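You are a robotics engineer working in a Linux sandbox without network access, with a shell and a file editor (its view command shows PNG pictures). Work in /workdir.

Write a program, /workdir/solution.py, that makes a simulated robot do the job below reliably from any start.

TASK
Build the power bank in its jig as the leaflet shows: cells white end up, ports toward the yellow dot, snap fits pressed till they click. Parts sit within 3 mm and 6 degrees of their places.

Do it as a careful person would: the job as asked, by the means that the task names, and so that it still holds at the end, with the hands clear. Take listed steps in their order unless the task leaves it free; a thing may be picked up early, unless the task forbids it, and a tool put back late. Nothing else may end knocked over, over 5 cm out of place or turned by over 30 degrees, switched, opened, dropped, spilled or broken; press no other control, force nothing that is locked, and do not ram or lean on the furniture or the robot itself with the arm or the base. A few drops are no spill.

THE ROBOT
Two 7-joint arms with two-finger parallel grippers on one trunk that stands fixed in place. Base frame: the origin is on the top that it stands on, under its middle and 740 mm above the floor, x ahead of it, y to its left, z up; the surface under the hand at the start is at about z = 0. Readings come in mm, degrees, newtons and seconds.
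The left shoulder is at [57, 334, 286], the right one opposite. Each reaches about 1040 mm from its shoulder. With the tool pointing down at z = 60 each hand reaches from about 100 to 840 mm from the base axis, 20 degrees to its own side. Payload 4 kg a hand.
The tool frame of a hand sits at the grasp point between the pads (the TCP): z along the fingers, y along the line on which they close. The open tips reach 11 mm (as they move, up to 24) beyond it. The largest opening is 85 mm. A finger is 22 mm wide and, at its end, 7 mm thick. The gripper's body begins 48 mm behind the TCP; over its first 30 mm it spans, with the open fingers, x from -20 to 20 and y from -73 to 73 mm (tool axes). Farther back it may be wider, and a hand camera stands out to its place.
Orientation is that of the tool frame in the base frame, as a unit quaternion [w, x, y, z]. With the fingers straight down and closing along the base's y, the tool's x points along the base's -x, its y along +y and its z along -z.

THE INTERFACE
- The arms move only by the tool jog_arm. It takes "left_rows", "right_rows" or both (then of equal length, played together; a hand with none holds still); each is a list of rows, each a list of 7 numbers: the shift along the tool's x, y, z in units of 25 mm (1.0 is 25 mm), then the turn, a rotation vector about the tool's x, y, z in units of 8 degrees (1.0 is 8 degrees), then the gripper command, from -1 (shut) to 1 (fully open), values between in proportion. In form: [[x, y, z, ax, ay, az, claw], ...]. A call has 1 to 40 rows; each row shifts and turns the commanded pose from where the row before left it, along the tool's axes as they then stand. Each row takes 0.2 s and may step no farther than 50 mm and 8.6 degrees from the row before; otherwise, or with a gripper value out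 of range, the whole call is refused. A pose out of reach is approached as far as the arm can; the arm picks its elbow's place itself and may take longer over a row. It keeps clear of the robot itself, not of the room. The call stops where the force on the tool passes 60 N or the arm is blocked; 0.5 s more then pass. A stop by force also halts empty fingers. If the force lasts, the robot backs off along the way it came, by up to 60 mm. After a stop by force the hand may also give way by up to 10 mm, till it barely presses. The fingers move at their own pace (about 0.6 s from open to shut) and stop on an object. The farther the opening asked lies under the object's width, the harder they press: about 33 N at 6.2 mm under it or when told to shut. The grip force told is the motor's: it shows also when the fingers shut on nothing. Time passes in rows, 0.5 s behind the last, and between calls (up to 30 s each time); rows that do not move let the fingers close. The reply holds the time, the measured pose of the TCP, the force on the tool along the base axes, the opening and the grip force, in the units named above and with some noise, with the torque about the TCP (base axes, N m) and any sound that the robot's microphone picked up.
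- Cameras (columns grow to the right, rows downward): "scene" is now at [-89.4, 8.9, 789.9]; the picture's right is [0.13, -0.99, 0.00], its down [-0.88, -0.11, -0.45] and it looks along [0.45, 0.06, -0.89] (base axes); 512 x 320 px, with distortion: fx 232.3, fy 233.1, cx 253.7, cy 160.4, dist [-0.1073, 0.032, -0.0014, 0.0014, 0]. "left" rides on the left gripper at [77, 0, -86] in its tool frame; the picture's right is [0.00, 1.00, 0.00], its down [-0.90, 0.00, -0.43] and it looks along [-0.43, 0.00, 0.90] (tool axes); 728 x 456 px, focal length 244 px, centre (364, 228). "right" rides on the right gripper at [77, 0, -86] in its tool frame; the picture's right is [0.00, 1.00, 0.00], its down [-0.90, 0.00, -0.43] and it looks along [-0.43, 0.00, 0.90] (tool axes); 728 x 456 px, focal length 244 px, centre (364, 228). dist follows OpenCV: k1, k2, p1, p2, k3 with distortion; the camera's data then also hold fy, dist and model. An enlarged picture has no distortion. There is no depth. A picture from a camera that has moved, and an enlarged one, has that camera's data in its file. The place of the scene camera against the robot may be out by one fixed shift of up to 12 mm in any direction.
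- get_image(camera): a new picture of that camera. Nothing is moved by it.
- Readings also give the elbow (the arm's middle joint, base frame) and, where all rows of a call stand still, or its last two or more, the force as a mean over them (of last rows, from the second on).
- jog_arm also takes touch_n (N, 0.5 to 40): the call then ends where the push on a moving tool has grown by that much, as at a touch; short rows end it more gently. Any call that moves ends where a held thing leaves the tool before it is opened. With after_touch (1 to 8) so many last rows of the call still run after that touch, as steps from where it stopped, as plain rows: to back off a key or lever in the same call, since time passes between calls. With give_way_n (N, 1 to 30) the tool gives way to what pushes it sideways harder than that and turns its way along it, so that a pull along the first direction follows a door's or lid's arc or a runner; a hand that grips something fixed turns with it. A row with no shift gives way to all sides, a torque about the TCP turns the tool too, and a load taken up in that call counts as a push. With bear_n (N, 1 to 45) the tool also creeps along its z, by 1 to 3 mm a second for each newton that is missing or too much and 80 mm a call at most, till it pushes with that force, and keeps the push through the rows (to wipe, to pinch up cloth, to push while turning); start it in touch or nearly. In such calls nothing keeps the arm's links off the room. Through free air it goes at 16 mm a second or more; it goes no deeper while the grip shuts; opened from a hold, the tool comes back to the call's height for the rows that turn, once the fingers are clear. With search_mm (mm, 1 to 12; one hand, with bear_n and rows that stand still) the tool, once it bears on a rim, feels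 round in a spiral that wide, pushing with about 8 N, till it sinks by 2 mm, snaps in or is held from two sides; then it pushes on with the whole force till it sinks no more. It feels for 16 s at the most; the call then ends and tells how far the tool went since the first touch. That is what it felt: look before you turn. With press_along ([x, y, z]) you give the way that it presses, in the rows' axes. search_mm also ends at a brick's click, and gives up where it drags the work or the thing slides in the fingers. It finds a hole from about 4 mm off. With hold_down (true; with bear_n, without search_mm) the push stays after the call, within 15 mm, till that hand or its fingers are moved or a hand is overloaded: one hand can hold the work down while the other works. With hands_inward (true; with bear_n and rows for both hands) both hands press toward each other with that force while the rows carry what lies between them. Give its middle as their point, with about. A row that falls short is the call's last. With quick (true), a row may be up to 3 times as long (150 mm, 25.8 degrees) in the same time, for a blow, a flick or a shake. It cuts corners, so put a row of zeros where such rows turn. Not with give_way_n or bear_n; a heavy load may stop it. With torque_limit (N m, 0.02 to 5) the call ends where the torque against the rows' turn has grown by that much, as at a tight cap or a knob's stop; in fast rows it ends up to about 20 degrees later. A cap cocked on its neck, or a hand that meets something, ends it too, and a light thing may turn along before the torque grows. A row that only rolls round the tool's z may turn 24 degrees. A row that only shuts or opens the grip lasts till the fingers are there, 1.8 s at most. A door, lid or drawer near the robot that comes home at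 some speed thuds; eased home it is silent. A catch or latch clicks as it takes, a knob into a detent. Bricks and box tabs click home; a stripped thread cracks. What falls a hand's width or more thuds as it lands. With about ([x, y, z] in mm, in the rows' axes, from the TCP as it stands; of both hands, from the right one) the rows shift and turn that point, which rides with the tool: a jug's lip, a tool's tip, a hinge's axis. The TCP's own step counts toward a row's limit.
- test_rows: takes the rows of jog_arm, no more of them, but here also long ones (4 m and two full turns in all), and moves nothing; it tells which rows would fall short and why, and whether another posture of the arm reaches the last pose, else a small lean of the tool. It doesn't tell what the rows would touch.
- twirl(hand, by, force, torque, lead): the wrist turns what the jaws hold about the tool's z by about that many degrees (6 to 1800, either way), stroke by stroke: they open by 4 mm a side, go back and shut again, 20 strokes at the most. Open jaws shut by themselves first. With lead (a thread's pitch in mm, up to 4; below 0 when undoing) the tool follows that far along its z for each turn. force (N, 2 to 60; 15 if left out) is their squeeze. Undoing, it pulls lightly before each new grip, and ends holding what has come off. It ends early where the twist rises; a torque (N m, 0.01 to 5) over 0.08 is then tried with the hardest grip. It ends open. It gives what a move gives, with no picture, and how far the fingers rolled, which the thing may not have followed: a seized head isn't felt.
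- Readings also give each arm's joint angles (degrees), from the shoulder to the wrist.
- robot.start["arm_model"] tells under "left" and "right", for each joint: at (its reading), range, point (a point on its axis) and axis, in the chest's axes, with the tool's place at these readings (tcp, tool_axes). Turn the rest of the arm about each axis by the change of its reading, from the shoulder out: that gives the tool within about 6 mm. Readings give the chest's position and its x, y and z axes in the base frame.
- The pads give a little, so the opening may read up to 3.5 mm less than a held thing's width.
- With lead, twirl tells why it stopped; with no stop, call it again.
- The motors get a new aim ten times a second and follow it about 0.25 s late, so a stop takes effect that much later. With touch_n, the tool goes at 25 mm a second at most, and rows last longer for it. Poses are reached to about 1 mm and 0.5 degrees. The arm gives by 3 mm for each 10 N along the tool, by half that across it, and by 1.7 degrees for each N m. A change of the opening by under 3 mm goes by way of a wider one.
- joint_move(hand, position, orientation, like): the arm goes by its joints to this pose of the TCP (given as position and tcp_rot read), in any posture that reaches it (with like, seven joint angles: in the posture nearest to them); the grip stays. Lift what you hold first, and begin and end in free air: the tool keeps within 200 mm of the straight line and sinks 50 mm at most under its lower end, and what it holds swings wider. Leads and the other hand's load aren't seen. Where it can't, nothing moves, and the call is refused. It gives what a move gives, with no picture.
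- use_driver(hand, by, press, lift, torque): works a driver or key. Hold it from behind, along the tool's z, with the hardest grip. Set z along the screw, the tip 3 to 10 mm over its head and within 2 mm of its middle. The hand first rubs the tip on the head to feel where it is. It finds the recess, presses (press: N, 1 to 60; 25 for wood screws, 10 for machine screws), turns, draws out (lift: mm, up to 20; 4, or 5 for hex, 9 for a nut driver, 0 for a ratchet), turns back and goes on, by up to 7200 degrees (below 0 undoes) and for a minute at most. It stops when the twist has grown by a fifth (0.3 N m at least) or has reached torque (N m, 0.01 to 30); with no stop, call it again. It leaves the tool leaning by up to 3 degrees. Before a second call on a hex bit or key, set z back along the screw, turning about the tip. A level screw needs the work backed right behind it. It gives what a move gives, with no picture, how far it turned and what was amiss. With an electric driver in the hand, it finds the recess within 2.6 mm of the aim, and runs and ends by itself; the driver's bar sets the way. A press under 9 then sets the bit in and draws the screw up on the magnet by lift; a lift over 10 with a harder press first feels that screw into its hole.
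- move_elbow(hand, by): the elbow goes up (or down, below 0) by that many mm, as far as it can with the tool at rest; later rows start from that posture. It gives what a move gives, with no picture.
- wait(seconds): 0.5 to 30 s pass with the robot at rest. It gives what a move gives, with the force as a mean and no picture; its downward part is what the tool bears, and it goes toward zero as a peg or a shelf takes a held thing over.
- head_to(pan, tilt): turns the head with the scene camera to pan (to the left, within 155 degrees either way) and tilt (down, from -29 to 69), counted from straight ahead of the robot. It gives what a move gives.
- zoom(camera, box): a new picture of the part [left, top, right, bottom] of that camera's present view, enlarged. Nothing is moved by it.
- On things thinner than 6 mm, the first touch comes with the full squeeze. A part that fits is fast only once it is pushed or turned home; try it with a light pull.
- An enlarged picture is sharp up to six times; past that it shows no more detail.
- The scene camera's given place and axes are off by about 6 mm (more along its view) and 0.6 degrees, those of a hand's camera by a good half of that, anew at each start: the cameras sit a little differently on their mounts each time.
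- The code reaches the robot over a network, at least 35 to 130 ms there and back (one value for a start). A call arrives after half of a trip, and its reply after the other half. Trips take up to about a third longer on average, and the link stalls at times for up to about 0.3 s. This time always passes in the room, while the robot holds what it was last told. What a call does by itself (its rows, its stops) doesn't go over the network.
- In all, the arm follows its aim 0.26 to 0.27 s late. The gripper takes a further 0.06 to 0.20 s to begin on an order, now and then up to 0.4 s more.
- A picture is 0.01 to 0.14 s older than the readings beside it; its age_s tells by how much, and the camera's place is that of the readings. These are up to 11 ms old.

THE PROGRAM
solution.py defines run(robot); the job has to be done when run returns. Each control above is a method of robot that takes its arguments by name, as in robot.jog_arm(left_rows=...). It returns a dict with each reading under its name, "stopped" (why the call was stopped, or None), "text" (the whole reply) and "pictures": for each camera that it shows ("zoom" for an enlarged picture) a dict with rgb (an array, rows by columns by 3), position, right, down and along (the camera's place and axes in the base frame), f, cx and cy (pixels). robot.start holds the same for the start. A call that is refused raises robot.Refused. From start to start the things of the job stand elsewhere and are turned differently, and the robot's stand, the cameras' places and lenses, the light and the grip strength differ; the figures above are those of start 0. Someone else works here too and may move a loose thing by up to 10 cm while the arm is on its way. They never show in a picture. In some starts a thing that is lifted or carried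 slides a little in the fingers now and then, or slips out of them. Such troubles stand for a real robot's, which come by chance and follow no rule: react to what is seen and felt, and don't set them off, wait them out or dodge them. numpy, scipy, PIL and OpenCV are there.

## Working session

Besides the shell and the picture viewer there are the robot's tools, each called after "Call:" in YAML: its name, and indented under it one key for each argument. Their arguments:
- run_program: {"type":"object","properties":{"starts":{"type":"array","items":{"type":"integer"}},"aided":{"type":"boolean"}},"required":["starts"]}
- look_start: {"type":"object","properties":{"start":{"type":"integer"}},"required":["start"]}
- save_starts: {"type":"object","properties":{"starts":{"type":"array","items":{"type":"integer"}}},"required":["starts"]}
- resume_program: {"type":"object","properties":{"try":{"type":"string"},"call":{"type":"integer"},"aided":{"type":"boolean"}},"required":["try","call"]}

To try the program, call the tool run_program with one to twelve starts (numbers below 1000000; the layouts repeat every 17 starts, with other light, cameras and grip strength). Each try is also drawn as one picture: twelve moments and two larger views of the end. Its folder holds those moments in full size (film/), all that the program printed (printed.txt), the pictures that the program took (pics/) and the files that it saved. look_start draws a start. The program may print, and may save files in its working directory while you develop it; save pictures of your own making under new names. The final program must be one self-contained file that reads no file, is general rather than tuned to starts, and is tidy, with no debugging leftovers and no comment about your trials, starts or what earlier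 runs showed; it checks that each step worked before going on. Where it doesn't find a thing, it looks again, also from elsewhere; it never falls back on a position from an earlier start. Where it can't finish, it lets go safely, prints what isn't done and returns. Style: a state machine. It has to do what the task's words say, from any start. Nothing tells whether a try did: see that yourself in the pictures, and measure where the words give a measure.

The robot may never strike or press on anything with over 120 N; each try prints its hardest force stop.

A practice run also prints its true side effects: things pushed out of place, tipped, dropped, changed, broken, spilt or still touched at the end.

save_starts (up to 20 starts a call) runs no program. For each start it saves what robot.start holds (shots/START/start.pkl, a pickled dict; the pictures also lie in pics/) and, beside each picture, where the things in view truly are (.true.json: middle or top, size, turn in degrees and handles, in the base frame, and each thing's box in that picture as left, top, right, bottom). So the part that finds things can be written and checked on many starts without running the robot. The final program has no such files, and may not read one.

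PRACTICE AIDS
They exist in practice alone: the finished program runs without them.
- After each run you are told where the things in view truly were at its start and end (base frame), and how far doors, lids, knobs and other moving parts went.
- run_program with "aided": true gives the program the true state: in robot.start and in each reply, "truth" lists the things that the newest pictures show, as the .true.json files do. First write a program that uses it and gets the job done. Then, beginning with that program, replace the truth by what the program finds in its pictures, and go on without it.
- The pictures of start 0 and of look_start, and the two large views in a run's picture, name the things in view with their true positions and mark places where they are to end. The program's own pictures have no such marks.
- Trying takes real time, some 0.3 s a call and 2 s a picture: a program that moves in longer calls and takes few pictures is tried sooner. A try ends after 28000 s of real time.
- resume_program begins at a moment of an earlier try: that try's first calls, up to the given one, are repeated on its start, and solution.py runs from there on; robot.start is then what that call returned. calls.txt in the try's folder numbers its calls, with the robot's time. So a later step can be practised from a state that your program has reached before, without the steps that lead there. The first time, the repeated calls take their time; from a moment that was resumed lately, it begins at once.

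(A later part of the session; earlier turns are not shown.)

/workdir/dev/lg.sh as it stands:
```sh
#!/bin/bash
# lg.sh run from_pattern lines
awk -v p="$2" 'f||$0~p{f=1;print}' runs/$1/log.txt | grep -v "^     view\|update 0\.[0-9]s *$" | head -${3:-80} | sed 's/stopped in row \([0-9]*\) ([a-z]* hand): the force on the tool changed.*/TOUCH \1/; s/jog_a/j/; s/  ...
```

Call:
run_program:
  starts: [121,122,123,124,125,126,127,128,131,134,135,136]

```text
start 121: the program ran to its end; ended at 1285 s after 941 calls; force stops 0; side effects: none; picture: runs/035_start121/film.png
truly, at the start (base frame, mm): purple cell middle [479.0, 370.0, 33.0], turned -18.0 degrees; purple cell middle [153.0, 346.0, 33.0], turned 128.0 degrees; purple cell middle [505.0, 331.0, 33.0], turned -26.0 degrees; purple cell middle [410.0, 289.0, 37.0], turned 69.0 degrees; purple cell middle [277.0, 250.0, 33.0], turned 50.0 degrees; purple cell middle [270.0, 47.0, 33.0], turned 61.0 degrees; red cell holder middle [236.0, 424.0, 9.0], turned -26.0 degrees; white bottom cap middle [149.0, 228.0, 7.0], turned 153.0 degrees; black cell holder middle [221.0, 112.0, 13.0], turned 17.0 degrees; charge board middle [316.0, -179.0, 7.0], turned -106.0 degrees; teal sleeve middle [398.0, -128.0, 46.0], turned -111.0 degrees; white top cap middle [332.0, -305.0, 5.0], turned 134.0 degrees; yellow torch lens middle [451.0, -35.0, 5.0], turned 47.0 degrees; dust stopper middle [382.0, 13.0, 5.0], turned -100.0 degrees; power bank leaflet middle [584.0, 80.0, 133.0], turned -90.0 degrees
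truly, at the end (base frame, mm): purple cell middle [330.0, 50.0, 60.0], turned -85.0 degrees; purple cell middle [330.0, 69.0, 60.0], turned -27.0 degrees; purple cell middle [330.0, 90.0, 60.0], turned 2.0 degrees; white bottom cap middle [330.0, 80.0, 19.0], turned 90.0 degrees; charge board middle [330.0, 80.0, 104.0], turned -90.0 degrees; teal sleeve middle [330.0, 80.0, 65.0], turned -90.0 degrees; white top cap middle [330.0, 80.0, 113.0], turned -90.0 degrees; yellow torch lens middle [330.0, 40.0, 118.0], turned 92.0 degrees; dust stopper middle [330.0, 122.0, 119.0], turned 90.0 degrees; dust stopper middle [330.0, 100.0, 119.0], turned -90.0 degrees; board holder leaflet middle [379.0, 900.0, 133.0], turned -90.0 degrees; jaw block middle [140.0, 717.0, 9.0], turned -84.0 degrees
The torch reflector is not where it was seen.
The top cap is not where it was seen.
CARRY: stopped in row 1 (right hand): the held thing left the tool; the commanded pose is now the measured one
The button is not where it was seen.
The power bank is built.

start 122: the program ran to its end; ended at 944 s after 691 calls; force stops 0; side effects: none; picture: runs/035_start122/film.png
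truly, at the start (base frame, mm): purple cell middle [578.0, 460.0, 33.0], turned 108.0 degrees; purple cell middle [460.0, 404.0, 37.0], turned -37.0 degrees; purple cell middle [460.0, 372.0, 37.0], turned 16.0 degrees; purple cell middle [460.0, 339.0, 37.0], turned 69.0 degrees; purple cell middle [109.0, 162.0, 33.0], turned -82.0 degrees; purple cell middle [315.0, 180.0, 33.0], turned 83.0 degrees; red cell holder middle [296.0, 444.0, 9.0], turned 118.0 degrees; white bottom cap middle [173.0, 220.0, 7.0], turned -80.0 degrees; black cell holder middle [474.0, 144.0, 13.0], turned 129.0 degrees; charge board middle [195.0, -55.0, 13.0], turned -164.0 degrees; torch reflector middle [462.0, 59.0, 6.0], turned 6.0 degrees; teal sleeve middle [196.0, 62.0, 46.0], turned -135.0 degrees; white top cap middle [339.0, -227.0, 5.0], turned 92.0 degrees; orange button middle [285.0, 144.0, 5.0], turned 165.0 degrees; yellow torch lens middle [405.0, -109.0, 5.0], turned -124.0 degrees; dust stopper middle [456.0, -2.0, 7.0], turned -83.0 degrees
truly, at the end (base frame, mm): purple cell middle [380.0, 79.0, 60.0], turned 18.0 degrees; purple cell middle [380.0, 99.0, 60.0], turned -82.0 degrees; purple cell middle [380.0, 141.0, 60.0], turned 128.0 degrees; purple cell middle [380.0, 119.0, 60.0], turned 69.0 degrees; purple cell middle [380.0, 161.0, 60.0], turned 42.0 degrees; red cell holder middle [380.0, 130.0, 92.0], turned 90.0 degrees; white bottom cap middle [380.0, 130.0, 19.0], turned -90.0 degrees; black cell holder middle [380.0, 130.0, 35.0], turned 90.0 degrees; charge board middle [380.0, 130.0, 104.0], turned -90.0 degrees; torch reflector middle [380.0, 90.0, 104.0], turned -39.0 degrees; teal sleeve middle [380.0, 130.0, 65.0], turned -90.0 degrees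; white top cap middle [380.0, 130.0, 113.0], turned -90.0 degrees; orange button middle [380.0, 122.0, 118.0], turned 165.0 degrees; yellow torch lens middle [380.0, 90.0, 118.0], turned -79.0 degrees; dust stopper middle [380.0, 172.0, 119.0], turned -90.0 degrees; dust stopper middle [380.0, 150.0, 119.0], turned -90.0 degrees
DETOUR: joint_move was refused: it found no way there; nothing moved
DETOUR: joint_move was refused: it found no way there; nothing moved
The power bank is built.

start 123: the program ran to its end; ended at 1033 s after 706 calls; force stops 0; side effects: none; picture: runs/035_start123/film.png
truly, at the start (base frame, mm): purple cell middle [529.0, 258.0, 33.0], turned -72.0 degrees; purple cell middle [519.0, 208.0, 33.0], turned -162.0 degrees; purple cell middle [396.0, 224.0, 33.0], turned -108.0 degrees; purple cell middle [339.0, 166.0, 33.0], turned -123.0 degrees; purple cell middle [416.0, 183.0, 33.0], turned -130.0 degrees; purple cell middle [433.0, -106.0, 33.0], turned -159.0 degrees; red cell holder middle [293.0, 46.0, 9.0], turned 177.0 degrees; white bottom cap middle [243.0, -46.0, 7.0], turned -24.0 degrees; black cell holder middle [407.0, 338.0, 13.0], turned -148.0 degrees; charge board middle [356.0, -272.0, 15.0], turned 143.0 degrees; torch reflector middle [422.0, -396.0, 6.0], turned 77.0 degrees; teal sleeve middle [462.0, -206.0, 46.0], turned -76.0 degrees; white top cap middle [366.0, -401.0, 5.0], turned -92.0 degrees; orange button middle [418.0, -357.0, 5.0], turned 115.0 degrees; yellow torch lens middle [266.0, -204.0, 5.0], turned -145.0 degrees; dust stopper middle [561.0, -310.0, 7.0], turned -73.0 degrees
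truly, at the end (base frame, mm): purple cell middle [380.0, -101.0, 60.0], turned -140.0 degrees; purple cell middle [380.0, -121.0, 60.0], turned 175.0 degrees; purple cell middle [380.0, -60.0, 60.0], turned -153.0 degrees; purple cell middle [380.0, -40.0, 60.0], turned -168.0 degrees; purple cell middle [380.0, -80.0, 60.0], turned -174.0 degrees; purple cell middle [380.0, -19.0, 60.0], turned 134.0 degrees; red cell holder middle [380.0, -70.0, 92.0], turned 90.0 degrees; white bottom cap middle [380.0, -70.0, 19.0], turned -90.0 degrees; black cell holder middle [380.0, -70.0, 35.0], turned 90.0 degrees; charge board middle [380.0, -70.0, 104.0], turned -90.0 degrees; torch reflector middle [380.0, -110.0, 104.0], turned 94.0 degrees; teal sleeve middle [380.0, -70.0, 65.0], turned -90.0 degrees; white top cap middle [380.0, -70.0, 113.0], turned -90.0 degrees; orange button middle [380.0, -78.0, 118.0], turned -178.0 degrees; yellow torch lens middle [380.0, -110.0, 118.0], turned -145.0 degrees; dust stopper middle [380.0, -50.0, 119.0], turned -90.0 degrees
TAKE: the fingers did not shut on the dust stopper
INSERT: the dust stopper stops 2.6 mm short of its seat
INSERT: the dust stopper stops 2.9 mm short of its seat
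INSERT: the dust stopper stops 2.6 mm short of its seat
The power bank is built.

start 124: the program ran to its end; ended at 878 s after 605 calls; force stops 0; side effects: none; picture: runs/035_start124/film.png
truly, at the start (base frame, mm): purple cell middle [352.0, 363.0, 33.0], turned 35.0 degrees; purple cell middle [526.0, 332.0, 33.0], turned 125.0 degrees; purple cell middle [402.0, 310.0, 33.0], turned -12.0 degrees; purple cell middle [460.0, 239.0, 37.0], turned 69.0 degrees; purple cell middle [400.0, 207.0, 33.0], turned 174.0 degrees; purple cell middle [273.0, 17.0, 33.0], turned -14.0 degrees; red cell holder middle [211.0, 100.0, 9.0], turned -79.0 degrees; white bottom cap middle [139.0, 240.0, 7.0], turned -164.0 degrees; black cell holder middle [350.0, 170.0, 13.0], turned -180.0 degrees; charge board middle [108.0, 52.0, 7.0], turned 79.0 degrees; torch reflector middle [317.0, -187.0, 6.0], turned -176.0 degrees; teal sleeve middle [431.0, -163.0, 46.0], turned 18.0 degrees; white top cap middle [356.0, -329.0, 5.0], turned -169.0 degrees; yellow torch lens middle [450.0, -12.0, 5.0], turned 141.0 degrees; dust stopper middle [494.0, 40.0, 7.0], turned 178.0 degrees; power bank leaflet middle [634.0, 30.0, 133.0], turned -90.0 degrees
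truly, at the end (base frame, mm): purple cell middle [380.0, 81.0, 60.0], turned -32.0 degrees; purple cell middle [380.0, -21.0, 60.0], turned 54.0 degrees; purple cell middle [380.0, 20.0, 60.0], turned -81.0 degrees; purple cell middle [380.0, 61.0, 60.0], turned 1.0 degrees; purple cell middle [380.0, 40.0, 60.0], turned 129.0 degrees; purple cell middle [380.0, -1.0, 60.0], turned -37.0 degrees; white bottom cap middle [380.0, 30.0, 19.0], turned 90.0 degrees; black cell holder middle [380.0, 30.0, 35.0], turned 90.0 degrees; charge board middle [380.0, 30.0, 104.0], turned -90.0 degrees; teal sleeve middle [380.0, 30.0, 65.0], turned 90.0 degrees; white top cap middle [380.0, 30.0, 115.0], turned -90.0 degrees; orange button middle [380.0, 22.0, 120.0], turned -140.0 degrees; yellow torch lens middle [380.0, -10.0, 120.0], turned -84.0 degrees; dust stopper middle [380.0, 50.0, 121.0], turned -90.0 degrees; dust stopper middle [380.0, 72.0, 121.0], turned -90.0 degrees; board holder leaflet middle [429.0, 850.0, 133.0], turned -90.0 degrees
The bottom cap is not where it was seen.
The power bank is built.

start 125: the program ran to its end; ended at 905 s after 631 calls; force stops 0; side effects: none; picture: runs/035_start125/film.png
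truly, at the start (base frame, mm): purple cell middle [612.0, 265.0, 33.0], turned -42.0 degrees; purple cell middle [368.0, 117.0, 33.0], turned 15.0 degrees; purple cell middle [544.0, 188.0, 33.0], turned 27.0 degrees; purple cell middle [232.0, 61.0, 33.0], turned 152.0 degrees; purple cell middle [279.0, 33.0, 33.0], turned 158.0 degrees; purple cell middle [377.0, -244.0, 33.0], turned -51.0 degrees; red cell holder middle [232.0, 158.0, 9.0], turned -165.0 degrees; white bottom cap middle [177.0, -21.0, 7.0], turned 0.0 degrees; black cell holder middle [493.0, -54.0, 13.0], turned -101.0 degrees; charge board middle [382.0, -432.0, 7.0], turned -90.0 degrees; torch reflector middle [170.0, -67.0, 6.0], turned -153.0 degrees; teal sleeve middle [487.0, -327.0, 46.0], turned 83.0 degrees; white top cap middle [332.0, -427.0, 5.0], turned 103.0 degrees; orange button middle [315.0, 18.0, 5.0], turned 54.0 degrees; yellow torch lens middle [506.0, -224.0, 5.0], turned -113.0 degrees; dust stopper middle [337.0, -162.0, 7.0], turned -163.0 degrees
truly, at the end (base frame, mm): purple cell middle [380.0, -19.0, 60.0], turned -29.0 degrees; purple cell middle [380.0, -60.0, 60.0], turned 5.0 degrees; purple cell middle [380.0, -121.0, 60.0], turned 130.0 degrees; purple cell middle [380.0, -100.0, 60.0], turned 158.0 degrees; purple cell middle [380.0, -80.0, 60.0], turned -6.0 degrees; red cell holder middle [380.0, -70.0, 92.0], turned -90.0 degrees; white bottom cap middle [380.0, -70.0, 19.0], turned 90.0 degrees; black cell holder middle [380.0, -70.0, 35.0], turned -90.0 degrees; charge board middle [380.0, -70.0, 104.0], turned -90.0 degrees; torch reflector middle [380.0, -110.0, 104.0], turned -153.0 degrees; teal sleeve middle [380.0, -70.0, 65.0], turned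 90.0 degrees; white top cap middle [380.0, -70.0, 113.0], turned -90.0 degrees; orange button middle [380.0, -78.0, 118.0], turned 143.0 degrees; yellow torch lens middle [380.0, -110.0, 118.0], turned -68.0 degrees; dust stopper middle [380.0, -28.0, 119.0], turned -90.0 degrees; dust stopper middle [380.0, -50.0, 119.0], turned 90.0 degrees
TAKE: the fingers did not shut on the bottom cap
INSERT: the bottom cap stops 4.3 mm short of its seat
The power bank is built.

start 126: the program ran to its end; ended at 1568 s after 990 calls; force stops 0; side effects: none; picture: runs/035_start126/film.png
truly, at the start (base frame, mm): purple cell middle [435.0, 290.0, 33.0], turned 176.0 degrees; purple cell middle [298.0, 242.0, 33.0], turned 72.0 degrees; purple cell middle [383.0, 136.0, 33.0], turned -162.0 degrees; purple cell middle [460.0, 139.0, 37.0], turned 69.0 degrees; purple cell middle [295.0, 125.0, 33.0], turned -133.0 degrees; purple cell middle [432.0, -29.0, 33.0], turned 95.0 degrees; red cell holder middle [247.0, -16.0, 9.0], turned -22.0 degrees; white bottom cap middle [155.0, 163.0, 7.0], turned -61.0 degrees; black cell holder middle [222.0, -113.0, 13.0], turned -13.0 degrees; charge board middle [240.0, -292.0, 10.0], turned 1.0 degrees; teal sleeve middle [460.0, -173.0, 46.0], turned -96.0 degrees; white top cap middle [466.0, -340.0, 5.0], turned -153.0 degrees; orange button middle [382.0, -191.0, 5.0], turned 81.0 degrees; yellow torch lens middle [315.0, -380.0, 5.0], turned -177.0 degrees; dust stopper middle [368.0, -248.0, 7.0], turned -93.0 degrees; power bank leaflet middle [622.0, -59.0, 133.0], turned -91.0 degrees
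truly, at the end (base frame, mm): purple cell middle [380.0, -101.0, 61.0], turned 108.0 degrees; purple cell middle [380.0, -39.0, 61.0], turned 18.0 degrees; purple cell middle [380.0, -60.0, 61.0], turned 153.0 degrees; purple cell middle [380.0, -80.0, 61.0], turned 24.0 degrees; purple cell middle [380.0, -19.0, 61.0], turned -162.0 degrees; purple cell middle [380.0, -121.0, 61.0], turned 72.0 degrees; red cell holder middle [380.0, -70.0, 94.0], turned 90.0 degrees; white bottom cap middle [380.0, -70.0, 20.0], turned 90.0 degrees; black cell holder middle [380.0, -70.0, 36.0], turned 90.0 degrees; charge board middle [222.0, -302.0, 7.0], turned 23.0 degrees; teal sleeve middle [460.0, -173.0, 46.0], turned -96.0 degrees; white top cap middle [466.0, -340.0, 5.0], turned -153.0 degrees; orange button middle [382.0, -191.0, 5.0], turned 81.0 degrees; yellow torch lens middle [315.0, -380.0, 5.0], turned -177.0 degrees; dust stopper middle [368.0, -248.0, 7.0], turned -93.0 degrees; board holder leaflet middle [429.0, 750.0, 133.0], turned -90.0 degrees
CARRY: stopped (left hand): the held thing left the tool; the commanded pose is now the measured one
CARRY: stopped (left hand): the held thing left the tool; the commanded pose is now the measured one
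CARRY: stopped in row 2 (left hand): the held thing left the tool; the commanded pose is now the measured one
CARRY: stopped (left hand): the held thing left the tool; the commanded pose is now the measured one
CARRY: stopped (left hand): the held thing left the tool; the commanded pose is now the measured one
The red cell holder is not where it was seen.
CARRY: stopped (right hand): the held thing left the tool; the commanded pose is now the measured one
CARRY: the charge board left the fingers
CARRY: the charge board left the fingers
CARRY: the charge board left the fingers
CARRY: the charge board left the fingers
TAKE: the fingers did not shut on the charge board
The charge board is not where it was seen.
The charge board is not where it was seen.
The charge board is not where it was seen.
Not built in: charge board, torch reflector, sleeve, top cap, torch lens, button, dust stopper, dust stopper.

start 127: the program ran to its end; ended at 1421 s after 818 calls; force stops 0; side effects: none; picture: runs/035_start127/film.png
truly, at the start (base frame, mm): purple cell middle [297.0, 327.0, 33.0], turned -171.0 degrees; purple cell middle [390.0, 246.0, 33.0], turned -102.0 degrees; purple cell middle [207.0, 217.0, 33.0], turned -171.0 degrees; purple cell middle [390.0, 147.0, 33.0], turned -159.0 degrees; purple cell middle [460.0, 156.0, 37.0], turned 122.0 degrees; purple cell middle [262.0, 82.0, 33.0], turned 27.0 degrees; red cell holder middle [558.0, 346.0, 9.0], turned -33.0 degrees; white bottom cap middle [299.0, 191.0, 7.0], turned 78.0 degrees; black cell holder middle [125.0, -37.0, 13.0], turned 63.0 degrees; charge board middle [172.0, -253.0, 7.0], turned -130.0 degrees; torch reflector middle [327.0, 86.0, 6.0], turned 171.0 degrees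; teal sleeve middle [447.0, -80.0, 46.0], turned -102.0 degrees; white top cap middle [528.0, -359.0, 5.0], turned 153.0 degrees; orange button middle [419.0, -225.0, 5.0], turned -54.0 degrees; yellow torch lens middle [422.0, 25.0, 5.0], turned 36.0 degrees; dust stopper middle [300.0, -346.0, 7.0], turned 74.0 degrees
truly, at the end (base frame, mm): purple cell middle [380.0, 10.0, 60.0], turned -81.0 degrees; purple cell middle [380.0, -10.0, 60.0], turned -147.0 degrees; purple cell middle [380.0, -31.0, 60.0], turned 156.0 degrees; purple cell middle [380.0, -51.0, 60.0], turned 77.0 degrees; purple cell middle [380.0, -72.0, 60.0], turned 27.0 degrees; red cell holder middle [380.0, -20.0, 92.0], turned -90.0 degrees; white bottom cap middle [380.0, -20.0, 19.0], turned 90.0 degrees; torch reflector middle [380.0, -60.0, 104.0], turned 105.0 degrees; teal sleeve middle [380.0, -20.0, 65.0], turned -90.0 degrees; white top cap middle [380.0, -20.0, 113.0], turned -90.0 degrees; orange button middle [419.0, -225.0, 5.0], turned -54.0 degrees; yellow torch lens middle [423.0, 32.0, 5.0], turned 40.0 degrees; dust stopper middle [300.0, -346.0, 7.0], turned 74.0 degrees; dust stopper middle [250.0, -79.0, 7.0], turned -158.0 degrees; board holder leaflet middle [429.0, 800.0, 133.0], turned -90.0 degrees; jaw block middle [190.0, 617.0, 9.0], turned -84.0 degrees
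TAKE: the fingers did not shut on the torch lens
Not built in: torch lens, button, dust stopper, dust stopper.

start 128: the program ran to its end; ended at 842 s after 599 calls; force stops 0; side effects: none; picture: runs/035_start128/film.png
truly, at the start (base frame, mm): purple cell middle [520.0, 515.0, 33.0], turned 120.0 degrees; purple cell middle [401.0, 495.0, 33.0], turned -109.0 degrees; purple cell middle [323.0, 362.0, 33.0], turned 62.0 degrees; purple cell middle [460.0, 439.0, 37.0], turned 69.0 degrees; purple cell middle [320.0, 276.0, 33.0], turned -1.0 degrees; purple cell middle [311.0, 203.0, 33.0], turned 140.0 degrees; red cell holder middle [294.0, 602.0, 9.0], turned 134.0 degrees; white bottom cap middle [251.0, 373.0, 7.0], turned -109.0 degrees; black cell holder middle [456.0, 223.0, 13.0], turned -70.0 degrees; charge board middle [288.0, -178.0, 7.0], turned 80.0 degrees; torch reflector middle [333.0, -47.0, 6.0], turned -100.0 degrees; teal sleeve middle [430.0, 79.0, 46.0], turned -11.0 degrees; white top cap middle [169.0, 165.0, 5.0], turned -113.0 degrees; yellow torch lens middle [276.0, -89.0, 5.0], turned -136.0 degrees; dust stopper middle [461.0, 24.0, 7.0], turned -137.0 degrees; dust stopper middle [252.0, 199.0, 7.0], turned 26.0 degrees
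truly, at the end (base frame, mm): purple cell middle [380.0, 178.0, 60.0], turned 30.0 degrees; purple cell middle [380.0, 199.0, 60.0], turned 161.0 degrees; purple cell middle [380.0, 281.0, 60.0], turned -6.0 degrees; purple cell middle [380.0, 219.0, 60.0], turned -21.0 degrees; purple cell middle [380.0, 260.0, 60.0], turned -68.0 degrees; purple cell middle [380.0, 240.0, 60.0], turned 95.0 degrees; red cell holder middle [380.0, 230.0, 92.0], turned 90.0 degrees; white bottom cap middle [380.0, 230.0, 19.0], turned -90.0 degrees; black cell holder middle [380.0, 230.0, 35.0], turned -90.0 degrees; charge board middle [380.0, 230.0, 104.0], turned -90.0 degrees; torch reflector middle [380.0, 190.0, 104.0], turned -77.0 degrees; teal sleeve middle [380.0, 230.0, 65.0], turned -90.0 degrees; white top cap middle [380.0, 230.0, 113.0], turned -90.0 degrees; orange button middle [380.0, 222.0, 118.0], turned 129.0 degrees; yellow torch lens middle [380.0, 190.0, 118.0], turned -136.0 degrees; dust stopper middle [380.0, 272.0, 119.0], turned -90.0 degrees
The power bank is built.

start 131: the program ran to its end; ended at 918 s after 671 calls; force stops 0; side effects: none; picture: runs/035_start131/film.png
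truly, at the start (base frame, mm): purple cell middle [360.0, 337.0, 37.0], turned -90.0 degrees; purple cell middle [441.0, 309.0, 33.0], turned 130.0 degrees; purple cell middle [360.0, 272.0, 37.0], turned 16.0 degrees; purple cell middle [360.0, 239.0, 37.0], turned 69.0 degrees; purple cell middle [360.0, 206.0, 37.0], turned 122.0 degrees; purple cell middle [193.0, 83.0, 33.0], turned -88.0 degrees; red cell holder middle [20.0, 172.0, 9.0], turned -101.0 degrees; white bottom cap middle [228.0, 293.0, 7.0], turned 107.0 degrees; black cell holder middle [142.0, 235.0, 13.0], turned 102.0 degrees; charge board middle [300.0, 32.0, 19.0], turned -2.0 degrees; teal sleeve middle [401.0, 33.0, 46.0], turned 97.0 degrees; white top cap middle [334.0, -150.0, 5.0], turned 0.0 degrees; orange button middle [176.0, 17.0, 5.0], turned -62.0 degrees; dust stopper middle [322.0, -303.0, 7.0], turned 9.0 degrees; dust stopper middle [213.0, -7.0, 7.0], turned 87.0 degrees; power bank leaflet middle [534.0, 30.0, 133.0], turned -90.0 degrees
truly, at the end (base frame, mm): purple cell middle [280.0, 0.0, 60.0], turned -180.0 degrees; purple cell middle [280.0, -21.0, 60.0], turned 62.0 degrees; purple cell middle [280.0, 40.0, 60.0], turned 16.0 degrees; purple cell middle [280.0, 60.0, 60.0], turned 69.0 degrees; purple cell middle [280.0, 81.0, 60.0], turned 77.0 degrees; charge board middle [280.0, 30.0, 104.0], turned -90.0 degrees; teal sleeve middle [280.0, 30.0, 65.0], turned 90.0 degrees; white top cap middle [280.0, 30.0, 113.0], turned -90.0 degrees; yellow torch lens middle [280.0, -10.0, 118.0], turned -38.0 degrees; dust stopper middle [280.0, 50.0, 119.0], turned 90.0 degrees; dust stopper middle [280.0, 72.0, 119.0], turned 90.0 degrees; board holder leaflet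 middle [329.0, 850.0, 133.0], turned -90.0 degrees
The red cell holder is not where it was seen.
The torch reflector is not where it was seen.
The power bank is built.

start 134: the program ran to its end; ended at 889 s after 611 calls; force stops 0; side effects: none; picture: runs/035_start134/film.png
truly, at the start (base frame, mm): purple cell middle [497.0, 408.0, 33.0], turned -154.0 degrees; purple cell middle [654.0, 289.0, 33.0], turned -150.0 degrees; purple cell middle [294.0, 211.0, 33.0], turned 24.0 degrees; purple cell middle [508.0, 244.0, 33.0], turned -51.0 degrees; purple cell middle [430.0, 107.0, 33.0], turned 176.0 degrees; purple cell middle [473.0, 89.0, 33.0], turned -106.0 degrees; red cell holder middle [317.0, 293.0, 9.0], turned -179.0 degrees; white bottom cap middle [98.0, 52.0, 7.0], turned 109.0 degrees; black cell holder middle [297.0, 75.0, 13.0], turned -60.0 degrees; charge board middle [447.0, -59.0, 17.0], turned -143.0 degrees; teal sleeve middle [454.0, -313.0, 46.0], turned 146.0 degrees; white top cap middle [443.0, -70.0, 5.0], turned -89.0 degrees; orange button middle [559.0, -220.0, 5.0], turned -35.0 degrees; dust stopper middle [416.0, -168.0, 7.0], turned -142.0 degrees; dust stopper middle [405.0, 161.0, 7.0], turned -6.0 degrees; power bank leaflet middle [634.0, 30.0, 133.0], turned -90.0 degrees
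truly, at the end (base frame, mm): purple cell middle [380.0, -1.0, 60.0], turned 116.0 degrees; purple cell middle [380.0, 81.0, 60.0], turned -172.0 degrees; purple cell middle [380.0, 60.0, 60.0], turned -21.0 degrees; purple cell middle [380.0, 20.0, 60.0], turned -100.0 degrees; purple cell middle [380.0, 40.0, 60.0], turned 131.0 degrees; purple cell middle [380.0, -21.0, 60.0], turned -151.0 degrees; red cell holder middle [380.0, 30.0, 92.0], turned 90.0 degrees; white bottom cap middle [380.0, 30.0, 19.0], turned 90.0 degrees; black cell holder middle [380.0, 30.0, 35.0], turned -90.0 degrees; charge board middle [380.0, 30.0, 104.0], turned -90.0 degrees; teal sleeve middle [380.0, 30.0, 65.0], turned -90.0 degrees; white top cap middle [380.0, 30.0, 115.0], turned -90.0 degrees; dust stopper middle [381.0, 72.0, 121.0], turned -90.0 degrees; dust stopper middle [380.0, 50.0, 121.0], turned -90.0 degrees; board holder leaflet middle [429.0, 850.0, 133.0], turned -90.0 degrees; jaw block middle [190.0, 667.0, 9.0], turned -84.0 degrees
TAKE: the fingers did not shut on the red cell holder
The power bank is built.

start 135: the program ran to its end; ended at 936 s after 668 calls; force stops 0; side effects: none; picture: runs/035_start135/film.png
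truly, at the start (base frame, mm): purple cell middle [402.0, 325.0, 33.0], turned -124.0 degrees; purple cell middle [511.0, 340.0, 33.0], turned 13.0 degrees; purple cell middle [274.0, 245.0, 33.0], turned 51.0 degrees; purple cell middle [460.0, 239.0, 37.0], turned 69.0 degrees; purple cell middle [322.0, 26.0, 33.0], turned -8.0 degrees; purple cell middle [428.0, -92.0, 33.0], turned 131.0 degrees; red cell holder middle [389.0, 210.0, 9.0], turned 70.0 degrees; white bottom cap middle [211.0, 336.0, 7.0], turned 174.0 degrees; black cell holder middle [134.0, 136.0, 13.0], turned -109.0 degrees; charge board middle [354.0, -401.0, 17.0], turned -168.0 degrees; torch reflector middle [457.0, 36.0, 6.0], turned -99.0 degrees; teal sleeve middle [400.0, -207.0, 46.0], turned -149.0 degrees; white top cap middle [375.0, -391.0, 5.0], turned -146.0 degrees; yellow torch lens middle [279.0, -284.0, 5.0], turned 76.0 degrees; dust stopper middle [276.0, 53.0, 7.0], turned 72.0 degrees; power bank leaflet middle [629.0, 45.0, 133.0], turned -89.0 degrees
truly, at the end (base frame, mm): purple cell middle [380.0, 40.0, 60.0], turned 169.0 degrees; purple cell middle [380.0, 20.0, 60.0], turned -54.0 degrees; purple cell middle [380.0, 82.0, 60.0], turned 2.0 degrees; purple cell middle [380.0, -1.0, 60.0], turned 22.0 degrees; purple cell middle [380.0, -21.0, 60.0], turned 176.0 degrees; red cell holder middle [380.0, 30.0, 92.0], turned 90.0 degrees; white bottom cap middle [380.0, 30.0, 19.0], turned 90.0 degrees; charge board middle [380.0, 30.0, 104.0], turned -90.0 degrees; torch reflector middle [380.0, -10.0, 104.0], turned -32.0 degrees; teal sleeve middle [380.0, 30.0, 65.0], turned -90.0 degrees; white top cap middle [380.0, 30.0, 115.0], turned -90.0 degrees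; yellow torch lens middle [380.0, -10.0, 120.0], turned 75.0 degrees; dust stopper middle [380.0, 50.0, 121.0], turned 90.0 degrees; dust stopper middle [380.0, 72.0, 121.0], turned 90.0 degrees; board holder leaflet middle [429.0, 850.0, 133.0], turned -90.0 degrees; jaw block middle [190.0, 667.0, 9.0], turned -84.0 degrees
The power bank is built.

start 136: the program ran to its end; ended at 841 s after 587 calls; force stops 0; side effects: none; picture: runs/035_start136/film.png
truly, at the start (base frame, mm): purple cell middle [404.0, 247.0, 33.0], turned -111.0 degrees; purple cell middle [404.0, 328.0, 33.0], turned -48.0 degrees; purple cell middle [460.0, 272.0, 37.0], turned 16.0 degrees; purple cell middle [460.0, 239.0, 37.0], turned 69.0 degrees; purple cell middle [460.0, 206.0, 37.0], turned 122.0 degrees; purple cell middle [450.0, -8.0, 33.0], turned -141.0 degrees; red cell holder middle [523.0, 441.0, 9.0], turned -44.0 degrees; white bottom cap middle [138.0, 230.0, 7.0], turned -8.0 degrees; black cell holder middle [236.0, 77.0, 13.0], turned 146.0 degrees; charge board middle [175.0, -253.0, 7.0], turned -16.0 degrees; torch reflector middle [441.0, 110.0, 6.0], turned 176.0 degrees; teal sleeve middle [461.0, -252.0, 46.0], turned -103.0 degrees; white top cap middle [184.0, -63.0, 5.0], turned -120.0 degrees; orange button middle [309.0, -360.0, 5.0], turned 168.0 degrees; yellow torch lens middle [387.0, -353.0, 5.0], turned 113.0 degrees; dust stopper middle [383.0, -251.0, 7.0], turned -73.0 degrees
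truly, at the end (base frame, mm): purple cell middle [380.0, -1.0, 60.0], turned -179.0 degrees; purple cell middle [380.0, 81.0, 60.0], turned -115.0 degrees; purple cell middle [380.0, 20.0, 60.0], turned 16.0 degrees; purple cell middle [380.0, 61.0, 60.0], turned 2.0 degrees; purple cell middle [380.0, 40.0, 60.0], turned 122.0 degrees; purple cell middle [380.0, -22.0, 60.0], turned -164.0 degrees; red cell holder middle [380.0, 30.0, 92.0], turned -90.0 degrees; white bottom cap middle [380.0, 30.0, 19.0], turned -90.0 degrees; black cell holder middle [380.0, 30.0, 35.0], turned 90.0 degrees; charge board middle [380.0, 30.0, 104.0], turned -90.0 degrees; torch reflector middle [380.0, -10.0, 104.0], turned 64.0 degrees; teal sleeve middle [380.0, 30.0, 65.0], turned -90.0 degrees; white top cap middle [380.0, 30.0, 113.0], turned -90.0 degrees; orange button middle [380.0, 22.0, 118.0], turned -73.0 degrees; yellow torch lens middle [380.0, -10.0, 118.0], turned -180.0 degrees; dust stopper middle [380.0, 50.0, 119.0], turned -90.0 degrees
The power bank is built.
```

```bash
cd /workdir; dev/lg.sh 035_start126 "CHOOSE charge board" 150 190 | grep -v "joint n=0"
```

```text
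CHOOSE charge board@8 t=888
 #613 889.5 r j n=1 [379.4 -69.8 137.1] w 18.8 F [-0.6 -0.4 0.3] 
 #617 894.5 r j n=1 [ 263.7 -340. 113. ] w 18.8 F [-0.8 -0.4 0. ] 
 grasp right charge board [ 240.1 -293.8 6.5] yaw 180.0 s 0.95 tool [ 215.71 -293.76 30.52] yaw -180 lean -30 open 19 w 7.0 detours 0 cost 62
EXAMINE charge board@8 t=894
 update 1.8s 
 #620 898.7 r j n=3 [ 238.9 -293.4 69.3] w 18.8 F [0.2 0.1 0.3] 
 measure case 62 charge board [ 240.1 -293.8 6.5] yaw 180.0 s 0.95 -> charge board [ 239.3 -291.2 9.2] yaw -178.5 tilt 2.6 lvl 0.0 s 0.81 0.9s 
 measure case 63 stopper stand [ 325.3 -224.1 5. ] yaw 90.0 s 0.90 -> stopper stand [ 325.3 -217.9 5. ] yaw 89.9 s 0.81 0.3s 
 measure case 64 board rest [ 254.9 -287.4 6. ] yaw 90.0 s 0.69 -> board rest [ 255.2 -288.7 6. ] yaw 91.8 s 0.47 0.6s 
CHOOSE charge board@8 t=900
 grasp right charge board [ 239.3 -291.2 9.2] yaw -178.5 tilt 2.6 lvl 0.0 s 0.81 tool [ 213.89 -291.98 32.13] yaw -178 lean -27 open 19 w 7.0 detours 0 cost 31
TAKE charge board@8 t=900
 #623 902.5 r j n=1 [ 235.3 -291.2 72.2] w 18.8 F [0.3 0.2 0.4] 
 #624 903.5 r j n=2 [ 219.9 -290.9 43. ] w 18.8 F [ 1.4 0.2 -0.2] 
 #626 905.7 r j n=4 {'t': 5} [ 213.2 -291.6 32. ] w 18.8 F [-0.1 0.2 0. ] 
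 #627 907.2 r j n=2 [ 213.3 -291.6 31.9] w 6.8 F [-0.3 -0.9 0.4] 
 #628 908.4 r j n=3 {'t': 8} [ 213.3 -292.4 45.9] w 6.8 F [-0.1 -1. -0.2] 
CARRY charge board@8 t=908
 #629 909.5 r j n=2 [ 212.3 -291.6 127.5] w 0.0 F [ 0.2 0.6 -0.1] 
 PRINT CARRY: stopped (right hand): the held thing left the tool; the commanded pose is now the measured one
 #631 911.6 r j n=2 [ 213.4 -289.9 127.1] w 15.8 F [ 0.1 -0.3 -0.1] 
 #632 913.1 r j n=4 [ 213. -290.8 168.5] w 15.8 F [ 0.2 -0.5 1.2] 
SEARCH charge board@8 t=913
 #633 914.1 r j n=1 [ 212.7 -290.8 171.3] w 15.8 F [0.3 0.5 1.1] 
 update 1.6s 
 + charge board [ 238.6 -304. 7. ] yaw 37.5 tilt 132.0 lvl 0.0 s 0.63 
 + board rest [ 255. -286.3 6. ] yaw 91.5 s 0.71
 + dust stopper [ 367.8 -248.9 7. ] yaw 92.0 s 0.80
 + torch reflector [ 104.5 -269.9 7.4] yaw 120.0 tilt 90.0 lvl 0.0 s 0.61 
 - board rest [ 254.9 -287.4 6. ] yaw 90.0 s 0.69
 - torch reflector [ 104.9 -269.9 7.4] yaw 84.0 tilt 90.0 lvl 0.0 s 0.60
 - dust stopper [ 368.5 -248.9 7. ] yaw 84.0 s 0.62
CHOOSE charge board@8 t=921
 #637 924.2 r j n=1 [ 239.4 -360.2 200. ] w 30.9 F [-0.2 0.7 0.6] 
 #640 930.0 r j n=1 [ 308.7 -306.8 132.5] w 30.9 F [ 0.7 1.3 -0.4] 
 grasp right charge board [ 238.6 -304. 7. ] yaw 37.5 tilt 132.0 lvl 0.0 s 0.63 tool [ 262.12 -285.97 40.88] yaw -142 lean -15 open 31 w 19.0 detours 2 cost 556
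EXAMINE charge board@8 t=930
 update 1.5s 
 + charge board [ 235.9 -308.4 6.5] yaw 39.0 s 0.68 
 - charge board [ 238.6 -304. 7. ] yaw 37.5 tilt 132.0 lvl 0.0 s 0.63
 #643 934.0 r j n=3 [ 271.7 -279.2 83.9] w 30.9 F [ 0.6 0.2 -0.3] 
 measure case 67 charge board [ 235.9 -308.4 6.5] yaw 39.0 s 0.68 -> charge board [ 237.1 -304.5 7. ] yaw 37.1 tilt 132.0 lvl 0.0 s 0.57 3.8s 
 measure case 68 board rest [ 255. -286.3 6. ] yaw 91.5 s 0.71 -> board rest [ 254.6 -285.6 6. ] yaw 90.0 s 0.48 0.5s 
CHOOSE charge board@8 t=935
 grasp right charge board [ 237.1 -304.5 7. ] yaw 37.1 tilt 132.0 lvl 0.0 s 0.80 tool [ 260.78 -286.66 40.88] yaw -143 lean -15 open 31 w 19.0 detours 2 cost 507
TAKE charge board@8 t=935
 #646 940.4 r j n=1 [ 270.3 -279.3 83.9] w 30.9 F [-0.1 0.1 0.1] 
 #647 941.4 r j n=2 [ 262.8 -285.6 52.2] w 30.9 F [ 0. -0.4 0.2] 
 #649 943.8 r j n=5 {'t': 5} [ 260.5 -286.5 41.1] w 30.9 F [ 0. -0.1 0.1] 
 #650 945.2 r j n=2 [ 260.8 -286.9 42.5] w 3.4 F [ 0.4 -1.3 5.1] 
 #651 946.5 r j n=3 {'t': 8} [ 260.1 -286. 54.8] w 1.9 F [ 0.2 -0.7 -0.2] 
CARRY charge board@8 t=946
 PRINT CARRY: the charge board left the fingers
 #652 947.7 r j n=2 [ 260.2 -286. 54.7] w 16.1 F [0. 0.2 0. ] 
 #653 949.1 r j n=4 [ 260.5 -286.2 96.2] w 16.1 F [-0.1 0.2 0.1] 
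SEARCH charge board@8 t=949
 #654 950.1 r j n=1 [ 260.5 -284.5 131.1] w 16.1 F [1. 0.1 0.2] 
 update 1.3s 
 + charge board [ 221.7 -285.1 7. ] yaw 27.0 tilt 132.0 lvl 0.0 s 0.67 
 + torch reflector [ 104.8 -269. 7.4] yaw 116.0 tilt 90.0 lvl 0.0 s 0.63 
 - torch reflector [ 104.5 -269.9 7.4] yaw 120.0 tilt 90.0 lvl 0.0 s 0.61
CHOOSE charge board@8 t=957
 #658 959.2 r j n=1 [ 237. -373.8 200. ] w 30.7 F [ 0.1 -0.3 0.2] 
 #661 965.6 r j n=1 [ 290.5 -300.6 132.2] w 30.7 F [0.1 0.2 0. ] 
 grasp right charge board [ 221.7 -285.1 7. ] yaw 27.0 tilt 132.0 lvl 0.0 s 0.67 tool [ 248.14 -271.62 40.88] yaw -153 lean -15 open 31 w 19.0 detours 2 cost 555
EXAMINE charge board@8 t=966
 update 1.5s 
 #664 969.6 r j n=3 [ 259.5 -265.7 85.2] w 30.7 F [-0.6 0.1 -0.7] 
 measure case 71 charge board [ 221.7 -285.1 7. ] yaw 27.0 tilt 132.0 lvl 0.0 s 0.67 -> charge board [ 221.8 -285.8 7. ] yaw 26.5 tilt 132.0 lvl 0.0 s 0.63 3.6s 
 measure case 72 board rest [ 255. -286.3 6. ] yaw 91.5 s 0.71 -> board rest [ 254.5 -285.6 6. ] yaw 90.8 s 0.47 0.6s 
CHOOSE charge board@8 t=971
 grasp right charge board [ 221.8 -285.8 7. ] yaw 26.5 tilt 132.0 lvl 0.0 s 0.80 tool [ 248.35 -272.51 40.88] yaw -153 lean -15 open 31 w 19.0 detours 2 cost 507
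TAKE charge board@8 t=971
 #667 975.8 r j n=1 [ 259. -267. 84.5] w 30.7 F [0.2 0.1 1.1] 
 #668 976.8 r j n=2 [ 251.5 -272.1 51.8] w 30.7 F [-0.7 0.2 -0.3] 
 #670 979.3 r j n=5 {'t': 5} [ 247.5 -272.7 41.3] w 30.7 F [ 0.3 0.2 -0.2] 
 #671 980.7 r j n=2 [ 248.3 -272.6 42.4] w 3.0 F [-0.8 -0.5 3.6] 
 #672 982.0 r j n=3 {'t': 8} [ 249.2 -272. 55.2] w 1.7 F [ 0. -0.4 -0.7] 
CARRY charge board@8 t=982
 PRINT CARRY: the charge board left the fingers
 #673 983.2 r j n=2 [ 248.8 -272.4 54.9] w 15.8 F [ 1.1 0.1 -0.1] 
 #674 984.6 r j n=4 [ 248.5 -273.4 95.4] w 15.8 F [-0.2 0.6 0.9] 
SEARCH charge board@8 t=985
 #675 985.6 r j n=1 [ 248.9 -273.7 130.7] w 15.8 F [0.1 0. 0.2] 
 + charge board [ 222.8 -291. 7. ] yaw 19.5 tilt 132.0 lvl 0.0 s 0.69 
 + torch reflector [ 105.1 -269.4 7.4] yaw 128.0 tilt 90.0 lvl 0.0 s 0.66 
 - torch reflector [ 104.8 -269. 7.4] yaw 116.0 tilt 90.0 lvl 0.0 s 0.63
CHOOSE charge board@8 t=992
 #679 994.5 r j n=1 [ 223. -356.1 199.5] w 30.8 F [-0.9 0.5 0. ] 
 #682 1001.0 r j n=1 [ 317.8 -305.5 122.8] w 30.8 F [-0.6 -1.2 0.5] 
 grasp right charge board [ 222.8 -291. 7. ] yaw 19.5 tilt 132.0 lvl 0.0 s 0.69 tool [ 257.32 -278.78 41.11] yaw -160 lean -30 open 31 w 19.0 detours 2 cost 561
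EXAMINE charge board@8 t=1001
 update 2.1s 
 #685 1005.5 r j n=3 [ 279.1 -271.3 79.1] w 30.8 F [ 0.8 -0.5 0.2] 
 measure case 75 charge board [ 222.8 -291. 7. ] yaw 19.5 tilt 132.0 lvl 0.0 s 0.69 -> charge board [ 221.4 -291.6 7. ] yaw 18.6 tilt 132.0 lvl 0.0 s 0.60 3.8s 
 measure case 76 board rest [ 255. -286.3 6. ] yaw 91.5 s 0.71 -> board rest [ 254.4 -285.7 6. ] yaw 88.0 s 0.45 0.5s 
CHOOSE charge board@8 t=1006
 grasp right charge board [ 221.4 -291.6 7. ] yaw 18.6 tilt 132.0 lvl 0.0 s 0.80 tool [ 256.11 -279.97 41.11] yaw -161 lean -30 open 31 w 19.0 detours 2 cost 514
TAKE charge board@8 t=1006
 #688 1011.8 r j n=1 [ 278.5 -272.9 79.2] w 30.8 F [ 0.3 -0.5 -0.8] 
 #689 1012.8 r j n=2 [ 261.3 -276.9 50.2] w 30.8 F [ 0.9 -0.7 -0.3] 
 #691 1015.3 r j n=5 {'t': 5} [ 256.3 -279.5 40.9] w 30.8 F [ 0.2 0.5 -0.1] 
 #692 1016.9 r j n=2 [ 256. -279.1 42.1] w 3.9 F [-1.2 0.6 3.5] 
 #693 1018.1 r j n=3 {'t': 8} [ 256. -279.9 54.5] w 1.6 F [ 0.6 0.4 -0.5] 
CARRY charge board@8 t=1018
 PRINT CARRY: the charge board left the fingers
 #694 1019.5 r j n=2 [ 256.3 -279.8 54.5] w 16.0 F [-0.3 1.1 0.2] 
 #695 1021.0 r j n=4 [ 256.7 -280.4 94.5] w 16.0 F [ 0.4 0.2 -0.2] 
SEARCH charge board@8 t=1021
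 #696 1022.0 r j n=1 [ 256.2 -279.1 131.7] w 16.0 F [ 0.1 -0.9 -0.3] 
 update 1.3s 
 + charge board [ 227.4 -312.9 7. ] yaw 22.5 tilt 132.0 lvl 0.0 s 0.66 
 + board rest [ 254.4 -287. 6. ] yaw 90.0 s 0.73 
 - board rest [ 255. -286.3 6. ] yaw 91.5 s 0.71
CHOOSE charge board@8 t=1029
 #700 1031.6 r j n=1 [ 221.8 -362.4 200.1] w 30.8 F [-0.2 0. 0.6] 
 #703 1037.7 r j n=1 [ 294.4 -333.8 133.1] w 30.8 F [0.7 0.3 0.7] 
 grasp right charge board [ 227.4 -312.9 7. ] yaw 22.5 tilt 132.0 lvl 0.0 s 0.66 tool [ 254.79 -301.5 40.88] yaw -158 lean -15 open 31 w 19.0 detours 2 cost 555
EXAMINE charge board@8 t=1038
 update 1.3s 
 + charge board [ 224.4 -316. 6.5] yaw 24.0 s 0.69 
 - charge board [ 227.4 -312.9 7. ] yaw 22.5 tilt 132.0 lvl 0.0 s 0.66
 #706 1041.5 r j n=3 [ 264.1 -295.7 82.9] w 30.8 F [-1. -0.5 -0.6] 
 measure case 79 charge board [ 224.4 -316. 6.5] yaw 24.0 s 0.69 -> charge board [ 225.8 -312.7 7. ] yaw 23.0 tilt 132.0 lvl 0.0 s 0.64 3.7s 
 measure case 80 board rest [ 254.4 -287. 6. ] yaw 90.0 s 0.73 -> board rest [ 254.8 -288.4 6. ] yaw 90.0 s 0.50 0.5s 
CHOOSE charge board@8 t=1043
 grasp right charge board [ 225.8 -312.7 7. ] yaw 23.0 tilt 132.0 lvl 0.0 s 0.80 tool [ 253.07 -301.11 40.88] yaw -157 lean -15 open 31 w 19.0 detours 2 cost 507
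TAKE charge board@8 t=1043
 #709 1047.8 r j n=1 [ 263.1 -296.2 83.1] w 30.8 F [ 0.4 -0.2 -0.5] 
 #710 1048.8 r j n=2 [ 254.8 -299.5 52.4] w 30.8 F [ 0.7 -0.4 0.3] 
 #712 1051.2 r j n=5 {'t': 5} [ 252.6 -301.1 41.1] w 30.8 F [0.3 0.2 0.1] 
 #713 1052.6 r j n=2 [ 252. -301.3 42.5] w 3.2 F [-2.4 0.1 5.9] 
 #714 1053.9 r j n=3 {'t': 8} [ 253.2 -301.5 54.6] w 1.6 F [ 0.4 0.1 -0.2] 
```

```bash
cd /workdir; dev/lg.sh 035_start127 "CHOOSE torch lens" 60 190 | grep -v "joint n=0"; grep -n "grasp" runs/035_start127/log.txt | head -8 | cut -c1-200
```

```text
CHOOSE torch lens@4 t=753
SEARCH torch lens@4 t=753
 #499 753.8 r j n=1 [379.8 -14. 160.5] w 0.1 F [-0.9 0.2 -0.1] 
CHOOSE torch lens@4 t=757
SEARCH torch lens@4 t=757
 #504 758.4 r j n=1 [334.8 -90.6 200.8] w 0.1 F [ 0.2 0.1 -0.8] 
 #506 760.7 r j n=1 [424.8 -89.9 200.3] w 0.1 F [ 0.2 -0.4 -0.3] 
 + torch lens [423. 32. 4.5] lvl 0.0 s 0.99 
CHOOSE torch lens@4 t=762
 #509 764.5 r j n=1 [424.8 -89.9 200.3] w 27.9 F [-0.8 -0.3 -1. ] 
 #512 771.5 r j n=2 [423.1 -12.1 123. ] w 27.9 F [-0.4 -0.2 0. ] 
 grasp right torch lens [423. 32. 4.5] lvl 0.0 s 0.99 tool [423. 32.04 29.2 ] yaw -180 lean -0 open 28 w 15.9 detours 0 cost 1072
EXAMINE torch lens@4 t=772
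 #515 774.5 r j n=3 [423.5 33.1 73.5] w 27.9 F [-0.1 0.5 0.2] 
 measure case 52 torch lens [423. 32. 4.5] lvl 0.0 s 0.99 -> torch lens [422.5 32.3 4.5] lvl 0.0 s 0.92 0.2s 
CHOOSE torch lens@4 t=776
SEARCH torch lens@4 t=776
 #518 778.5 r j n=2 [423.1 34.6 156.2] w 27.9 F [-0.4 0.5 0.1] 
CHOOSE torch lens@4 t=789
SEARCH torch lens@4 t=789
 #524 792.3 r j n=1 [ 210.8 -105.3 293.6] w 27.9 F [ 0. -0.7 0.2] 
 #526 795.5 r j n=1 [ 480.5 -105.1 290.6] w 27.9 F [ 0. -0.8 0.1] 
CHOOSE torch lens@4 t=797
SEARCH torch lens@4 t=797
 #529 799.5 r j n=1 [ 480.3 -105.3 294.1] w 27.9 F [ 0.2 -0.1 0.4] 
 #532 807.5 l j n=1 [211.3 224.5 290.1] w 23.4 F [ 0. -0.6 0.3] 
CHOOSE torch lens@4 t=809
SEARCH torch lens@4 t=809
 #535 811.4 l j n=1 [210.6 224.9 296.7] w 23.4 F [ 0. -0.3 -0.2] 
 #537 814.7 l j n=1 [480.6 225.3 289.7] w 23.4 F [ 0.7 0.4 -0.1] 
CHOOSE torch lens@4 t=816
SEARCH torch lens@4 t=816
 #540 818.8 l j n=1 [480.2 223.9 295.3] w 23.4 F [-0.5 0.1 0.2] 
 #543 828.0 r j n=1 [ 209.3 -226.1 290.7] w 27.9 F [-0.1 -0.4 -0.3] 
CHOOSE torch lens@4 t=829
SEARCH torch lens@4 t=829
 #546 831.9 r j n=1 [ 209.9 -226.8 294.3] w 27.9 F [-0.8 0.2 0.9] 
 #548 840.1 r j n=1 [ 480.5 -365.1 289.7] w 27.9 F [-0.3 0.6 -0.2] 
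CHOOSE torch lens@4 t=841
SEARCH torch lens@4 t=841
 #551 844.4 r j n=1 [ 480.4 -365.1 296.3] w 27.9 F [ 0.7 0.3 -0.1] 
 #555 863.8 l j n=1 [210.6 485.1 290.5] w 23.4 F [0.1 0. 0.5] 
CHOOSE torch lens@4 t=865
75:   grasp right sleeve [448.2 -80.2  46. ] yaw 78.0 tilt 0.0 lvl 0.0 s 0.97 tool [448.17 -80.22  79.79] yaw -102 lean -0 open 40 w 28.0 detours 1 cost 9
83:   grasp right sleeve [446.8 -80.6  46. ] yaw 78.0 tilt 0.0 lvl 0.0 s 0.86 tool [446.84 -80.56  79.79] yaw -102 lean -0 open 40 w 28.0 detours 1 cost -49
112:   grasp right torch lens [422.7  25.    4.5] yaw 0.0 tilt 0.0 lvl 0.0 s 0.82 tool [429.65  25.01  29.2 ] yaw -180 lean -0 open 28 w 15.9 detours 1 cost 57
120:   grasp right torch lens [422.   24.5   4.5] yaw 0.0 tilt 0.0 lvl 0.0 s 0.96 tool [428.96  24.53  29.2 ] yaw -180 lean -0 open 28 w 15.9 detours 1 cost 16
133:   grasp right bottom cap [298.9 190.2   7. ] yaw 78.0 tilt 0.0 lvl 0.0 s 0.95 tool [298.93 190.23  25.29] yaw -102 lean -0 open 40 w 28.0 detours 0 cost 23
143:   grasp right bottom cap [298.8 190.3   7. ] yaw 78.2 tilt 0.0 lvl 0.0 s 0.88 tool [298.84 190.31  25.29] yaw -102 lean -0 open 40 w 28.0 detours 0 cost -13
178:   grasp right black cell holder [124.5 -38.7  12.5] yaw 63.0 tilt 0.0 lvl 0.0 s 0.93 tool [127.48 -32.87  29.38] yaw -117 lean -30 open 35 w 22.9 detours 0 cost 41
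186:   grasp right black cell holder [124.6 -37.3  12.5] yaw 62.8 tilt 0.0 lvl 0.0 s 0.94 tool [127.59 -31.5   29.38] yaw -117 lean -30 open 35 w 22.9 detours 0 cost -0
```

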